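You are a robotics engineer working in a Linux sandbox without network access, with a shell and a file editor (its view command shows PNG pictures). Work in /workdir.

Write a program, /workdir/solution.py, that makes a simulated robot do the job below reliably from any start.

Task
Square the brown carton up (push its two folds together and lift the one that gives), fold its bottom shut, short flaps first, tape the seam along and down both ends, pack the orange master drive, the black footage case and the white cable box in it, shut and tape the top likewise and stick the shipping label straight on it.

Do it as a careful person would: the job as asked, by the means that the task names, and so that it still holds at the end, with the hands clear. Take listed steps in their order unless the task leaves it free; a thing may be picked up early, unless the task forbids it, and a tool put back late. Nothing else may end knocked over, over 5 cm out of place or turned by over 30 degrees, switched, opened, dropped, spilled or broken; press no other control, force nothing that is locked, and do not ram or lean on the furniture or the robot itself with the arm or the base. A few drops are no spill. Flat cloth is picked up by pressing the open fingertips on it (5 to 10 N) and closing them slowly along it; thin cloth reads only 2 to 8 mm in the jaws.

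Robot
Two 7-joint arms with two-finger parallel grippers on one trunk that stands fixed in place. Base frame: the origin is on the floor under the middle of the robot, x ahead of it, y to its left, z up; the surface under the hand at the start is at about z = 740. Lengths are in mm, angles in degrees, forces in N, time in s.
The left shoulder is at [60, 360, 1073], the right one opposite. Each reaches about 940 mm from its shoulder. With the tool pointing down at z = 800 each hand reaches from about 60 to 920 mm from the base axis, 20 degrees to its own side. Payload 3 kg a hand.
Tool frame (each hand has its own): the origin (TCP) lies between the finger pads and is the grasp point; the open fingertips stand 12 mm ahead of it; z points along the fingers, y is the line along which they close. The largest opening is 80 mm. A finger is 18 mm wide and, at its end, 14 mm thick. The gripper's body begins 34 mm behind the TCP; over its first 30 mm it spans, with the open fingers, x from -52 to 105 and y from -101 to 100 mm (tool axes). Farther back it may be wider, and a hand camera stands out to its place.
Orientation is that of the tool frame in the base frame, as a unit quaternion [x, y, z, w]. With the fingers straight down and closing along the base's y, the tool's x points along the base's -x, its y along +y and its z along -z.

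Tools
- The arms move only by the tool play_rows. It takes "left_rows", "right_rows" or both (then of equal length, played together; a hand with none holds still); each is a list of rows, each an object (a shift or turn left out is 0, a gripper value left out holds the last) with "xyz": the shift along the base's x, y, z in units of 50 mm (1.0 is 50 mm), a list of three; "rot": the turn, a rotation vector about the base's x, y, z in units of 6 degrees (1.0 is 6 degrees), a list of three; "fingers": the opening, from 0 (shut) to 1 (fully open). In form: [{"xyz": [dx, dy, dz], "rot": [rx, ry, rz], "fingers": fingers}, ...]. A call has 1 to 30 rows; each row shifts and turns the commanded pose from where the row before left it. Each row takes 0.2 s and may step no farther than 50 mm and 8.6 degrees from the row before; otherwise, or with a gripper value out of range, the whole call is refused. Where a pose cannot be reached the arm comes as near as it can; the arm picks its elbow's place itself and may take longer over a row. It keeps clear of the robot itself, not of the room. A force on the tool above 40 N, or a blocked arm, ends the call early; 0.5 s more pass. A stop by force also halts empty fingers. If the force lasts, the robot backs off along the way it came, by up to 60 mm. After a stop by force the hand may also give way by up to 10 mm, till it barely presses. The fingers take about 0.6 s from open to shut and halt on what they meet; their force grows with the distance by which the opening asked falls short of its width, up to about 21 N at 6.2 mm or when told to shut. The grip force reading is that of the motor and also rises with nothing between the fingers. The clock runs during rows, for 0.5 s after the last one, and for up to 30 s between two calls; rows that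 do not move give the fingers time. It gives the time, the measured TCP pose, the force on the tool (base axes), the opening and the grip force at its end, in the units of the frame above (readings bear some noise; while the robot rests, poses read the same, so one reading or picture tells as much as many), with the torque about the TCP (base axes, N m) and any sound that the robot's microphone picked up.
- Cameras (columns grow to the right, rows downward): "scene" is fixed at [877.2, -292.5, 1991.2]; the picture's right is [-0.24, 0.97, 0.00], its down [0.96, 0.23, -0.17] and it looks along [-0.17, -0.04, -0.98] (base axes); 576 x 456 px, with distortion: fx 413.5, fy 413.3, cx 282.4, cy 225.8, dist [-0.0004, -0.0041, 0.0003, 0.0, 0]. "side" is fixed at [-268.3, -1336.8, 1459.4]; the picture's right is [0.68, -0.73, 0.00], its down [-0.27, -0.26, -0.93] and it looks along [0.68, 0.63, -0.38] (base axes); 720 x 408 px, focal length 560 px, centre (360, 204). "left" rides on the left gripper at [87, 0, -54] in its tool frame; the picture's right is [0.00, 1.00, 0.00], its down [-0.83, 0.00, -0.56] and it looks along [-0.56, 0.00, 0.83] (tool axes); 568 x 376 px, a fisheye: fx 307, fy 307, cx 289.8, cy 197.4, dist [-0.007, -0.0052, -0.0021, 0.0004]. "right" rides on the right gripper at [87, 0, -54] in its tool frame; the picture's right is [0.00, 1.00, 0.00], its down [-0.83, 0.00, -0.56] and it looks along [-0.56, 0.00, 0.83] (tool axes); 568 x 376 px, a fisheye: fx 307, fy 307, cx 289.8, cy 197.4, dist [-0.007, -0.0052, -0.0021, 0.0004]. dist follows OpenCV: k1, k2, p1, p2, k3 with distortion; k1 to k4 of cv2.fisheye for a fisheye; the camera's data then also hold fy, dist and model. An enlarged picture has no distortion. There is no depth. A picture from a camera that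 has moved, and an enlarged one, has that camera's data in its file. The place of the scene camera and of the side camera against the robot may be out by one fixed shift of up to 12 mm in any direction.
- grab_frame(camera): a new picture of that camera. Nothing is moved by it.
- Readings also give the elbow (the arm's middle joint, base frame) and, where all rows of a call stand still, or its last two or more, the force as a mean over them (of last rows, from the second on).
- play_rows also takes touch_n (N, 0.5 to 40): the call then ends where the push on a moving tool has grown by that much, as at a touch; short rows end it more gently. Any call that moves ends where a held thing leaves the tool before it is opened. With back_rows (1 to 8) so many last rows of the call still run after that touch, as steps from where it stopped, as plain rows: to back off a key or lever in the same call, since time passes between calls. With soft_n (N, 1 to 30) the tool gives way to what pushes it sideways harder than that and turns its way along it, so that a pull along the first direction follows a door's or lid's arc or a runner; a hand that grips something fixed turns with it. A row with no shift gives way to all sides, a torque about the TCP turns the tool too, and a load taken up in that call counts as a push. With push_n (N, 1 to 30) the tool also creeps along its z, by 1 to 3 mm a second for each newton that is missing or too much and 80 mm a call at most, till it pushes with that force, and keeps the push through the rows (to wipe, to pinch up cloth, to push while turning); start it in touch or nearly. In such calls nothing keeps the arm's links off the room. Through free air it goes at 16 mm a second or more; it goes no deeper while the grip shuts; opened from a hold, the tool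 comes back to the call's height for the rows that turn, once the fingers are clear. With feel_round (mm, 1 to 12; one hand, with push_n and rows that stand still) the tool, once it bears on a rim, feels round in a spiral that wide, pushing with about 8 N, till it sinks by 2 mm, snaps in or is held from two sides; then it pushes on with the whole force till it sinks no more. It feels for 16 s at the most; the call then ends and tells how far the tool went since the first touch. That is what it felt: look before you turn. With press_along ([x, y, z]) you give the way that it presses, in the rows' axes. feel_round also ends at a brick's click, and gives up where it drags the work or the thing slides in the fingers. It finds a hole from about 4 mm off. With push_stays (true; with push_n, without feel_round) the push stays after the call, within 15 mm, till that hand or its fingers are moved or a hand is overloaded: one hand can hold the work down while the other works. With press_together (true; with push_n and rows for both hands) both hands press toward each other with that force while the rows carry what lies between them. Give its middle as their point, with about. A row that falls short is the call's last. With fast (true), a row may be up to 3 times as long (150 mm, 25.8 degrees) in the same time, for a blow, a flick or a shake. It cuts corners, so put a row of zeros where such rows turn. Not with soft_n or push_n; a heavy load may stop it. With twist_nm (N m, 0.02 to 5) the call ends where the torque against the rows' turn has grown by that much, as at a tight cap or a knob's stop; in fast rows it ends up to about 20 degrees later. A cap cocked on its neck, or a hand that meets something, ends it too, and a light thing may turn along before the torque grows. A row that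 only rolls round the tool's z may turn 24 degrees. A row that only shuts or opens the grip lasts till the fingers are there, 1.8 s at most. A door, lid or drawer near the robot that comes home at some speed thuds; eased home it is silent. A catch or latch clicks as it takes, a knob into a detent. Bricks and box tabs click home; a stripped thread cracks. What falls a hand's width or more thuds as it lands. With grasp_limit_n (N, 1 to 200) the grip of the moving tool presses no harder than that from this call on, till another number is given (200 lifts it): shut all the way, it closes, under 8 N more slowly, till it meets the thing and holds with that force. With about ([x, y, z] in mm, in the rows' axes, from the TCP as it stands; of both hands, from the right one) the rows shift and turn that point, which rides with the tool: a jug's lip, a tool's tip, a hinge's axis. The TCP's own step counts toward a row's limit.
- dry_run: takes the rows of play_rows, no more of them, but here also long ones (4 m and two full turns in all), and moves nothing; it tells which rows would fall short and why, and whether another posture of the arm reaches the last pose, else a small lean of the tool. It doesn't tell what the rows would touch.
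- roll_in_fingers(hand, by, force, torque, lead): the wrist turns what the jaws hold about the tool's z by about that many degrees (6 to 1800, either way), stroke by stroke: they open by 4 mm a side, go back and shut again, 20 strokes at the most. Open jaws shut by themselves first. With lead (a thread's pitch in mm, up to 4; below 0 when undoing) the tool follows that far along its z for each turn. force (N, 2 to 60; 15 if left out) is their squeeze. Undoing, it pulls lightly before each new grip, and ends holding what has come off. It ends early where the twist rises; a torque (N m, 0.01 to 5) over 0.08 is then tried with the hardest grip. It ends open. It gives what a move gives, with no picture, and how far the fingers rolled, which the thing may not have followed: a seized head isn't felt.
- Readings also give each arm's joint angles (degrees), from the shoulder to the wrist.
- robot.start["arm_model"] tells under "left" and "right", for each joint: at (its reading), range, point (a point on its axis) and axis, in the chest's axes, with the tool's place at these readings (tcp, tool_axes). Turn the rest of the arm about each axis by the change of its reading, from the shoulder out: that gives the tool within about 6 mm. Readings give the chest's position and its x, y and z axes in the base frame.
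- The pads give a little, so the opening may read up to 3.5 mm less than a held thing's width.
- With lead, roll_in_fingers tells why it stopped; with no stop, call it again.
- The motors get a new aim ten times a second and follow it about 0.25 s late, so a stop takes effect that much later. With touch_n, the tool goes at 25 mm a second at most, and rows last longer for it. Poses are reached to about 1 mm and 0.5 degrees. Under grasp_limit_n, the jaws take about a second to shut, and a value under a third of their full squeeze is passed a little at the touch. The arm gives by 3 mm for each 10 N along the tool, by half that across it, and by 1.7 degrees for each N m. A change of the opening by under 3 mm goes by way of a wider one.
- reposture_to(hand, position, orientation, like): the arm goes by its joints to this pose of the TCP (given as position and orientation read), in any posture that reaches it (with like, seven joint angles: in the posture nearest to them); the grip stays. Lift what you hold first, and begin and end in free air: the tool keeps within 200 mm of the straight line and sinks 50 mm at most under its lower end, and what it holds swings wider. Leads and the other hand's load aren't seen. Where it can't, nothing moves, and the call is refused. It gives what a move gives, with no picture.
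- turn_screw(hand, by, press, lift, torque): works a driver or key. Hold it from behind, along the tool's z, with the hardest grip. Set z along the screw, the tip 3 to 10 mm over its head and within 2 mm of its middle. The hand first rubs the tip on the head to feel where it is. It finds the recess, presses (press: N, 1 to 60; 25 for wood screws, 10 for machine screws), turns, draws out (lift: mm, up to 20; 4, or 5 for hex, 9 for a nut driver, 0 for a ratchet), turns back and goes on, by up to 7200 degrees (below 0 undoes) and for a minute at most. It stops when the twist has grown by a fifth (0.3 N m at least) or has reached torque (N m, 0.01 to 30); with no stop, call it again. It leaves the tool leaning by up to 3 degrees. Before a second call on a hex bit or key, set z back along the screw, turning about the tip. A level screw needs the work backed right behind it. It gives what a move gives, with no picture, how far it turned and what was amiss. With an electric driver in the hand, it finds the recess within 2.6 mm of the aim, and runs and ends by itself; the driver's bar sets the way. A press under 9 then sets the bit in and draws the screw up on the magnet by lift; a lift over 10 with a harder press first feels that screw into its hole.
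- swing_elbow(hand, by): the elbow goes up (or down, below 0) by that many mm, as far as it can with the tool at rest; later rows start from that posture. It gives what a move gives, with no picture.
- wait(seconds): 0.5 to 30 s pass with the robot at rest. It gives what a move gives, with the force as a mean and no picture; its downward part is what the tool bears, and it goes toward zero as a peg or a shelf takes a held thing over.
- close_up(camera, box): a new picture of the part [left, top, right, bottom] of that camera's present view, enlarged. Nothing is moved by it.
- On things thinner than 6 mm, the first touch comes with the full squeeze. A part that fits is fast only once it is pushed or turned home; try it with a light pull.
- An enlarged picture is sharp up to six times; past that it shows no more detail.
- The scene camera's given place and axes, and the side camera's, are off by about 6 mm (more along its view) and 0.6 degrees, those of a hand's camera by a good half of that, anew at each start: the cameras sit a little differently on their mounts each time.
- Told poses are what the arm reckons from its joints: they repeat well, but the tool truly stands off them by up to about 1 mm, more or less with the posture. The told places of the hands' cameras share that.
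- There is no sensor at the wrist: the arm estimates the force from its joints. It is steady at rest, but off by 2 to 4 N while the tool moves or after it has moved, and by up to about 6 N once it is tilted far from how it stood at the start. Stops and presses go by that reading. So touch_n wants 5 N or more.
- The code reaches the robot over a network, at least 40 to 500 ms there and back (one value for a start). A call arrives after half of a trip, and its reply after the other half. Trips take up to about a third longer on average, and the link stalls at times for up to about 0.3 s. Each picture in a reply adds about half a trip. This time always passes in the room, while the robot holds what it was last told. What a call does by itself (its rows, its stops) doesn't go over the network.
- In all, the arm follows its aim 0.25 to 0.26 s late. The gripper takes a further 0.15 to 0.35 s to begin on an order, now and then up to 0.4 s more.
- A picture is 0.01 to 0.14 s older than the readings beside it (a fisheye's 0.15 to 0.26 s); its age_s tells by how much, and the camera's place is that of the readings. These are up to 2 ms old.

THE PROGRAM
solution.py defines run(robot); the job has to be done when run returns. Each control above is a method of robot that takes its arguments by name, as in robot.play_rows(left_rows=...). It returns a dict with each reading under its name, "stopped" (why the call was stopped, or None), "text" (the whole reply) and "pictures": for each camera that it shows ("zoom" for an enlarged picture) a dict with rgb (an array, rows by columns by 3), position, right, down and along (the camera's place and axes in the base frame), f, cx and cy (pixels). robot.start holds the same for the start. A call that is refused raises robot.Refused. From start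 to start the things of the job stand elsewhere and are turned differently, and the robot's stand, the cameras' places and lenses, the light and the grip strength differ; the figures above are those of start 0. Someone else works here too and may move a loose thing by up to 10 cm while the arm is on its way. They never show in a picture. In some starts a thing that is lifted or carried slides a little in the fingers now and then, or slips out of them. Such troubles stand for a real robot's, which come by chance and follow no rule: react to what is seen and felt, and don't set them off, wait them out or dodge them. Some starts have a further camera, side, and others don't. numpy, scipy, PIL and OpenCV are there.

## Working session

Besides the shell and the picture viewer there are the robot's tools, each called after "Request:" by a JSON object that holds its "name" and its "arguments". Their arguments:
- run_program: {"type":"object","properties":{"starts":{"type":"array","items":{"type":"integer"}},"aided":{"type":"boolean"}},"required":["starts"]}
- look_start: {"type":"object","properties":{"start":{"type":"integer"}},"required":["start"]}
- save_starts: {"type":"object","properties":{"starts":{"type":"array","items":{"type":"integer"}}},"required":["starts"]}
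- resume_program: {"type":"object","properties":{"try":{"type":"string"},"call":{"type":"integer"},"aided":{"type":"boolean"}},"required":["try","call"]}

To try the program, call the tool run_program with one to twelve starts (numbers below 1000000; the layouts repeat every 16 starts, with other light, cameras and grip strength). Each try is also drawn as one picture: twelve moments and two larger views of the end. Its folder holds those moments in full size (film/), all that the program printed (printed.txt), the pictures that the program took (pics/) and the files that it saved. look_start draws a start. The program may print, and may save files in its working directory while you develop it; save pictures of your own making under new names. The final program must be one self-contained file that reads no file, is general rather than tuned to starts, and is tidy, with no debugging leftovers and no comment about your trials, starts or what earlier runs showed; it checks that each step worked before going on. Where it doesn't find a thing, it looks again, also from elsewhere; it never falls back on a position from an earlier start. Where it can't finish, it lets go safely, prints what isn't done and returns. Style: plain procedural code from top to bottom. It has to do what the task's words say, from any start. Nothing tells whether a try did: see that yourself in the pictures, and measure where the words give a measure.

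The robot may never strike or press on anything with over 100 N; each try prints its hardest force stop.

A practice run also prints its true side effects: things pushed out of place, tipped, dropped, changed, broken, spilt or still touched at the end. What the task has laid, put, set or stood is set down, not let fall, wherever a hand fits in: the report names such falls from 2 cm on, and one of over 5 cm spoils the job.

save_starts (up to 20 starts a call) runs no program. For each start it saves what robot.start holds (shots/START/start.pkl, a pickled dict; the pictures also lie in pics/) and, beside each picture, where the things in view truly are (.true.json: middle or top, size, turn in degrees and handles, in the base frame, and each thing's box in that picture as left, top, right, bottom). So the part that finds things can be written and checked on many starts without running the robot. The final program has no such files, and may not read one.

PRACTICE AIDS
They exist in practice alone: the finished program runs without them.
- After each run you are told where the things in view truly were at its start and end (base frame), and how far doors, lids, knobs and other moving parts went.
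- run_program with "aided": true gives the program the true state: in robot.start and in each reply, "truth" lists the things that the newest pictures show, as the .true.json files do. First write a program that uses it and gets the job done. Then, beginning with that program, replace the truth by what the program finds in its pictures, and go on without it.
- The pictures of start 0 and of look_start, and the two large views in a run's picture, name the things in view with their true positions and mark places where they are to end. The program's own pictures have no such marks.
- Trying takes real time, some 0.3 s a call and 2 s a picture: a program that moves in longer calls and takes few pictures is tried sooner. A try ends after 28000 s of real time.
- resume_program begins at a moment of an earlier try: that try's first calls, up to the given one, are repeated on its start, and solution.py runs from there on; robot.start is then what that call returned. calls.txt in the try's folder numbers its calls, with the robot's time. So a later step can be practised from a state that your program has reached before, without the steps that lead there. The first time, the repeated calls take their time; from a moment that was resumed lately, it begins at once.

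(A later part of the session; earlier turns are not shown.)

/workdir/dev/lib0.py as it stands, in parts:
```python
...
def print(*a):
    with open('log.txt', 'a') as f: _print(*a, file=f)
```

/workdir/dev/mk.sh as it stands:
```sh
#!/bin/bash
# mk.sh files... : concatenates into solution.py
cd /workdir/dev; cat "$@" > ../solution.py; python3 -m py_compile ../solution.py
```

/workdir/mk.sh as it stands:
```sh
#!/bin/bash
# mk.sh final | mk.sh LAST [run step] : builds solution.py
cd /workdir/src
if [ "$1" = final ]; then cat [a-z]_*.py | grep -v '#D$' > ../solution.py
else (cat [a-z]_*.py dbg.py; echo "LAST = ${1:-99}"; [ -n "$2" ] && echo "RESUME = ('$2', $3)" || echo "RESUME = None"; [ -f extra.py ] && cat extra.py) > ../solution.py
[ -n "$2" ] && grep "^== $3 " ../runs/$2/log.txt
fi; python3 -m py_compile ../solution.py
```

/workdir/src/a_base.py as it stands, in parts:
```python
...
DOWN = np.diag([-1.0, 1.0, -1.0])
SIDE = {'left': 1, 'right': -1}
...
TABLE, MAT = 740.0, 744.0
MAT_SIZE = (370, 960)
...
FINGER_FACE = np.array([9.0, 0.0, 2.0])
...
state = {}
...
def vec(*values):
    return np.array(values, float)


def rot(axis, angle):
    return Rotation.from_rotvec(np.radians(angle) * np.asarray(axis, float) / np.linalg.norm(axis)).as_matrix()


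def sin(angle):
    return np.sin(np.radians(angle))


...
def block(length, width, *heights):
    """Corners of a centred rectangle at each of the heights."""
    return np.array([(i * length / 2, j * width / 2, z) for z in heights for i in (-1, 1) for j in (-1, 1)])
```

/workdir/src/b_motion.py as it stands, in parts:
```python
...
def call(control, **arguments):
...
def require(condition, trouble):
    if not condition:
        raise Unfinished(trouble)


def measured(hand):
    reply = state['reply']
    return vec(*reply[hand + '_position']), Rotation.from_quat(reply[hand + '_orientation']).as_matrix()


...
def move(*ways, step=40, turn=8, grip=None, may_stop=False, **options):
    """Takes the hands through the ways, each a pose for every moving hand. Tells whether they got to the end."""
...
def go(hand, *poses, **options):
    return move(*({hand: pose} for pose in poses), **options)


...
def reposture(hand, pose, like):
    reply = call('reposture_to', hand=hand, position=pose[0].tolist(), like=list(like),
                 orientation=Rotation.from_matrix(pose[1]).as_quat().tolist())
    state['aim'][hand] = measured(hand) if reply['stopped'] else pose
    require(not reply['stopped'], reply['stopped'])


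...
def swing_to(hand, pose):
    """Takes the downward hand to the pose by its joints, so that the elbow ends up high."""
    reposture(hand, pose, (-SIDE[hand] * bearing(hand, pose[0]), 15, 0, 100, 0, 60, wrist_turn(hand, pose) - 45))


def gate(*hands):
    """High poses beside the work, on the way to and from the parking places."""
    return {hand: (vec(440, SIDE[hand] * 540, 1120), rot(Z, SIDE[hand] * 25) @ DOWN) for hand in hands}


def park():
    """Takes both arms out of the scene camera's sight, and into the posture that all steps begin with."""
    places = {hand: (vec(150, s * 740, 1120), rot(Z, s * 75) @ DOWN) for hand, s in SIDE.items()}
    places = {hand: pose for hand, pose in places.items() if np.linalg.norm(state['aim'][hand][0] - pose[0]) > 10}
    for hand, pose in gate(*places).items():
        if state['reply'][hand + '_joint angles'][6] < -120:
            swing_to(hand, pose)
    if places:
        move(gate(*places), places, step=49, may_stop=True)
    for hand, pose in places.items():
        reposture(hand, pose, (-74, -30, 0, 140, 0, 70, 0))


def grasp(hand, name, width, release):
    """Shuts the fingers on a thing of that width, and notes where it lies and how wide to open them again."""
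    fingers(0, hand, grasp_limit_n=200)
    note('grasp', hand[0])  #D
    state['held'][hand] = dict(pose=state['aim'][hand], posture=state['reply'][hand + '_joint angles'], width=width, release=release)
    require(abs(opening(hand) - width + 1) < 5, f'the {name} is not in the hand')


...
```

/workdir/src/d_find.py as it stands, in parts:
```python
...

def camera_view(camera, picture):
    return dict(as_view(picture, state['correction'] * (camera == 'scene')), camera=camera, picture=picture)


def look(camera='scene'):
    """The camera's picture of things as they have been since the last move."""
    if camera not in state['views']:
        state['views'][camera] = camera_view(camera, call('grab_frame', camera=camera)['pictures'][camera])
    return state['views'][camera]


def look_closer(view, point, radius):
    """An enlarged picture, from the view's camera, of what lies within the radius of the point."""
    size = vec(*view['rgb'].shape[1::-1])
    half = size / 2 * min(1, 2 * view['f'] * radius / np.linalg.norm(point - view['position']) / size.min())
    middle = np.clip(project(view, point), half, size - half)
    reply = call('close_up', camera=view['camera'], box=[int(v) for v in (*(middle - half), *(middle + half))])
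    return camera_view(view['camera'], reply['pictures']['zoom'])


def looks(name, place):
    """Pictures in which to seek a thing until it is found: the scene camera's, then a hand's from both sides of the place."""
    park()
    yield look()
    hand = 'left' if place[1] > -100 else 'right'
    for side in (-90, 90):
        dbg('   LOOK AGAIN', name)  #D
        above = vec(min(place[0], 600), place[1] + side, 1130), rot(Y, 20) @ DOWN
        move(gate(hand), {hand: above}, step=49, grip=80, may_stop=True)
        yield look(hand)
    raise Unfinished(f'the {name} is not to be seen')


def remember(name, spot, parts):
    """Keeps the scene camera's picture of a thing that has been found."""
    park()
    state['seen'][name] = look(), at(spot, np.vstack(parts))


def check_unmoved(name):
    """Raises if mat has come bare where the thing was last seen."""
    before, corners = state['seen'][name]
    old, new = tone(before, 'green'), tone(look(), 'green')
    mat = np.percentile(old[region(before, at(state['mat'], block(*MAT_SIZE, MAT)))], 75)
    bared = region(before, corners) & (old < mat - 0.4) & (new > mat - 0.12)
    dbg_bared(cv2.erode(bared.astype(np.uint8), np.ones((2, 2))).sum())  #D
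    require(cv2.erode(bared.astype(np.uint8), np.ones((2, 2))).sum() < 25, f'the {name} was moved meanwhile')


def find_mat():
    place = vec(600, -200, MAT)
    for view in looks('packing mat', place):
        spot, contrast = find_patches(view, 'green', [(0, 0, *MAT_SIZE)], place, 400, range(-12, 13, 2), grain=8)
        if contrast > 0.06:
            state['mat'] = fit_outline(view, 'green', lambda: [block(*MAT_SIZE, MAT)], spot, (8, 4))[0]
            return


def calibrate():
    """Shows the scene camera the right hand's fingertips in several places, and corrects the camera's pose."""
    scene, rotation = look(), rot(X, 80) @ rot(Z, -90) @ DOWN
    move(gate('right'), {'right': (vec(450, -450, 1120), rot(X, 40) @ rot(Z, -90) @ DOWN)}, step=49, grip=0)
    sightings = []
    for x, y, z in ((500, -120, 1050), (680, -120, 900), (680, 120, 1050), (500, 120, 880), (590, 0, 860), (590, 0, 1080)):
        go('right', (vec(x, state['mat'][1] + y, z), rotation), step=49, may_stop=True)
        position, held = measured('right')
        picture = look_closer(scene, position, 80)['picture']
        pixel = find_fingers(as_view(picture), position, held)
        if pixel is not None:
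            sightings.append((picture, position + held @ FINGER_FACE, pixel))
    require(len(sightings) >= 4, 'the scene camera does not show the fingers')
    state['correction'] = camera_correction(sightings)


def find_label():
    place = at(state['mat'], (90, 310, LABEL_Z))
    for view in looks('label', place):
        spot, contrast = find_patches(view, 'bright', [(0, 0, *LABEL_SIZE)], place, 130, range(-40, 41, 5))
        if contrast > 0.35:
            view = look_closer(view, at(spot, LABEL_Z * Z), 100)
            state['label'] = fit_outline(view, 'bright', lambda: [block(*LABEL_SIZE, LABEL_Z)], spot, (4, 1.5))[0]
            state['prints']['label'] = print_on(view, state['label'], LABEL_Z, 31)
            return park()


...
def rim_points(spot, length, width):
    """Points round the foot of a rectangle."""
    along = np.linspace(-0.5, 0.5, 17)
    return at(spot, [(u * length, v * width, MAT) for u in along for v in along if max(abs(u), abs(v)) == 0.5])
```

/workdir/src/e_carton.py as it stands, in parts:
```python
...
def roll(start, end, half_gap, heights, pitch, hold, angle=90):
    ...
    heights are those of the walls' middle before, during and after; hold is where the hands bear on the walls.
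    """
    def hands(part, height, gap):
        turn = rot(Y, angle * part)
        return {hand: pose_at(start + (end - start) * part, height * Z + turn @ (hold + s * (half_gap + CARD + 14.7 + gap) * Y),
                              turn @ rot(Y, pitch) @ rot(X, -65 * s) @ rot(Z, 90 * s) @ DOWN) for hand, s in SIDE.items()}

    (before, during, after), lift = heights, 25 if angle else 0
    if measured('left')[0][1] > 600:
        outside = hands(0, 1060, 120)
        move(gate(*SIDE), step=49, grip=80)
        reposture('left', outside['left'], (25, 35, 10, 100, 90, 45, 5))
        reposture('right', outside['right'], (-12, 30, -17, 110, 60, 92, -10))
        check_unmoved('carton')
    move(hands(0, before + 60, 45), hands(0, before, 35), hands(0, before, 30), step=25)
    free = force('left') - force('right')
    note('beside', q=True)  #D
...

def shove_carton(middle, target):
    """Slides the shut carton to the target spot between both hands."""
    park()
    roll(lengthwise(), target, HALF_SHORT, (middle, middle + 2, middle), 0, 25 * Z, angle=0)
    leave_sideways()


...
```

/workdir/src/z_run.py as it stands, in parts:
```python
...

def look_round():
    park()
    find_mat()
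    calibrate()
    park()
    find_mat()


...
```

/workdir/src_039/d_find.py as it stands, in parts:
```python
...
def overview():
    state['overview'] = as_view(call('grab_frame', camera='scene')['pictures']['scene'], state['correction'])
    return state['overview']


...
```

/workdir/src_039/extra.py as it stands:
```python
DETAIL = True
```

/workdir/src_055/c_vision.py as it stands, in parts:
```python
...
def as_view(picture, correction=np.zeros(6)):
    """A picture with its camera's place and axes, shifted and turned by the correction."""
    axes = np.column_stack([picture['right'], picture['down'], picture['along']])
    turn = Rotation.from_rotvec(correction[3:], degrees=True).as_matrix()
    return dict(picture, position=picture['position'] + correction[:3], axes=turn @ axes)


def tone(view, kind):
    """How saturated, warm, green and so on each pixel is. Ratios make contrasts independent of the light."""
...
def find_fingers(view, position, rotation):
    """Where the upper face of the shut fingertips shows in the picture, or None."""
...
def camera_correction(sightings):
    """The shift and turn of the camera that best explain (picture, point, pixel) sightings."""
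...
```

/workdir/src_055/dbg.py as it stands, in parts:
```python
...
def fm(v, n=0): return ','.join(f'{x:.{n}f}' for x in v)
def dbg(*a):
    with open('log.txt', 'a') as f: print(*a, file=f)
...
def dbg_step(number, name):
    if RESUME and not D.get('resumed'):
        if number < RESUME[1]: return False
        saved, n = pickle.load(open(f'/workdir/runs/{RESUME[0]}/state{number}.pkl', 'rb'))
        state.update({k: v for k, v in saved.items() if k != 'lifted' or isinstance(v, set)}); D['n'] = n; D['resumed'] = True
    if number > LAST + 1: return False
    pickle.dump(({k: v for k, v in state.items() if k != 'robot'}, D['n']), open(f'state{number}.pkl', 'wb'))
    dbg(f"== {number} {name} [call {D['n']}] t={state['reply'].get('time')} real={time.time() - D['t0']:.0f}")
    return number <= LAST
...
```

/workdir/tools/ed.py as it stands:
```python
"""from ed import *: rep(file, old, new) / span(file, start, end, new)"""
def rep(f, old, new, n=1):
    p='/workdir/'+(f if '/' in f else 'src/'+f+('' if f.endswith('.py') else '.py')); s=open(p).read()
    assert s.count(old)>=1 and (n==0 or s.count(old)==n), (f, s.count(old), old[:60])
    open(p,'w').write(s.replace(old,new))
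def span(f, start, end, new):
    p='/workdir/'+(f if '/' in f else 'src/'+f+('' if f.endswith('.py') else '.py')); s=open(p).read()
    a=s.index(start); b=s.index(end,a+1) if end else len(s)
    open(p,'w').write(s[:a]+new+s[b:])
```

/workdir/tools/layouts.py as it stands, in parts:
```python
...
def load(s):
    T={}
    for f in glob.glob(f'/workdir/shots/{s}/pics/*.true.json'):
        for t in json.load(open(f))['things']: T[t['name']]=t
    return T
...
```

```bash
cd /workdir && cp -r src src_062 && cat > /tmp/e5.py <<'EOF'
from ed import *
span('b_motion', "def park():", "def grasp(", '''def parking(hand):
    """The pose and posture that steps begin with: out of sight, or high above the work if the hand's camera gives the overview."""
    if hand == state['overview']:
        return (vec(470, -110, 1430), rot(Y, 8) @ DOWN), (28, 11, 0, 47, 5, 130, 32)
    return (vec(150, SIDE[hand] * 740, 1120), rot(Z, SIDE[hand] * 75) @ DOWN), (-74, -30, 0, 140, 0, 70, 0)


def is_parked(hand):
    return np.linalg.norm(state['aim'][hand][0] - parking(hand)[0][0]) < 10


def park():
    hands = [hand for hand in SIDE if not is_parked(hand)]
    for hand, pose in gate(*hands).items():
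        if state['reply'][hand + '_joint angles'][6] < -120:
            swing_to(hand, pose)
    if hands:
        move(gate(*hands), {hand: parking(hand)[0] for hand in hands}, step=49, may_stop=True)
    for hand in hands:
        reposture(hand, *parking(hand))


''')
rep('e_carton', "if measured('left')[0][1] > 600:", "if is_parked('left'):")
span('d_find', "def camera_view", "def look_closer", '''def camera_view(camera, picture):
    calibrated = camera == state['overview'] and (camera == 'scene' or is_parked(camera))
    return dict(as_view(picture, state['correction'] * calibrated), camera=camera, picture=picture)


def look(camera=None):
    """The camera's picture, or else the overview, of things as they have been since the last move."""
    camera = camera or state['overview']
    if camera not in state['views']:
        state['views'][camera] = camera_view(camera, call('grab_frame', camera=camera)['pictures'][camera])
    return state['views'][camera]


''')
rep('d_find', "until it is found: the scene camera's, then", "until it is found: the overview, then")
rep('d_find', "state['seen'][name] = look(),", "state['seen'][name] = look('scene'),")
rep('d_find', "tone(look(), 'green')", "tone(look('scene'), 'green')")
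rep('d_find', "lambda: [block(*MAT_SIZE, MAT)]", "lambda: [rim_points((0, 0, 0), *MAT_SIZE)]")
span('d_find', "def calibrate", "def find_label", '''def calibrate():
    """Shows the overview's camera a hand's fingertips in several places, and corrects the camera's pose."""
    hand, middle = ('right', state['mat'][1]) if state['overview'] == 'scene' else ('left', -130)
    view, s, sightings = look(), SIDE[hand], []
    halfway, level = (rot(X, -s * lean) @ rot(Z, 90 * s) @ DOWN for lean in (40, 80))
    move(gate(hand), {hand: (vec(450, 450 * s, 1120), halfway)}, step=49, grip=0)
    for x, y, z in ((500, 120, 1050), (680, 120, 900), (680, -120, 1050), (500, -120, 880), (590, 0, 860), (590, 0, 1080)):
        go(hand, (vec(x, middle + s * y, z), level), step=49, may_stop=True)
        position, rotation = measured(hand)
        picture = look_closer(view, position, 80)['picture']
        pixel = find_fingers(as_view(picture), position, rotation)
        if pixel is not None:
            sightings.append((picture, position + rotation @ FINGER_FACE, pixel))
    require(len(sightings) >= 4, 'the camera does not show the fingers')
    state['correction'] = camera_correction(sightings)
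    dbg('correction', len(sightings), fm(state['correction'], 2))  #D


''')
rep('z_run', """def look_round():
    park()
""", '''def look_round():
    """Finds the mat and calibrates the overview. The right hand's camera stands in for a scene camera that looks from the side."""
    state['overview'] = 'scene' if state['robot'].start['pictures']['scene']['along'][2] < -sin(55) else 'right'
    park()
''')
rep('dbg', "D['resumed'] = True", "D['resumed'] = True; state.setdefault('overview', 'scene')")
EOF
PYTHONPATH=tools:$PYTHONPATH python3 /tmp/e5.py; python3 - <<'EOF'
import json,glob,numpy as np
a=sorted(np.degrees(np.arcsin(-json.load(open(f))['along'][2])) for f in glob.glob('/workdir/runs/05[35]*/pics/000_scene.json')+glob.glob('/workdir/shots/*/pics/*scene.json'))
print(np.round(a[:8]))
EOF
```

```text
[33. 63. 65. 67. 67. 67. 67. 68.]
```

```bash
cd /workdir && ./mk.sh 99 && sed -i "s/^def look_round():/def look_round():\n    state['overview']='scene'/" tools/mock.py && timeout 500 python3 tools/mock.py "[0]" "[1,2,5]" 2>&1 | head -20
```

```text
0 work [ 595.  -222.    14.5] pack [ 567. -172.   32.] 735
   5 roll:929 left no posture at 811,-166,1060 q 5,77,57,36,4,108,35
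   5 roll:932 right unreachable at 455,-258,920 q -37,-99,121,159,164,22,87
Done: the carton is packed, taped and labelled.
   close {'1 open_carton:867 l feeder': 4, '1 open_carton:868 l feeder': 4, '1 open_carton:870 l feeder': 6, '5 roll:943 l feeder': 3, '5 roll:943 r gun': 4}
sim time 164
```

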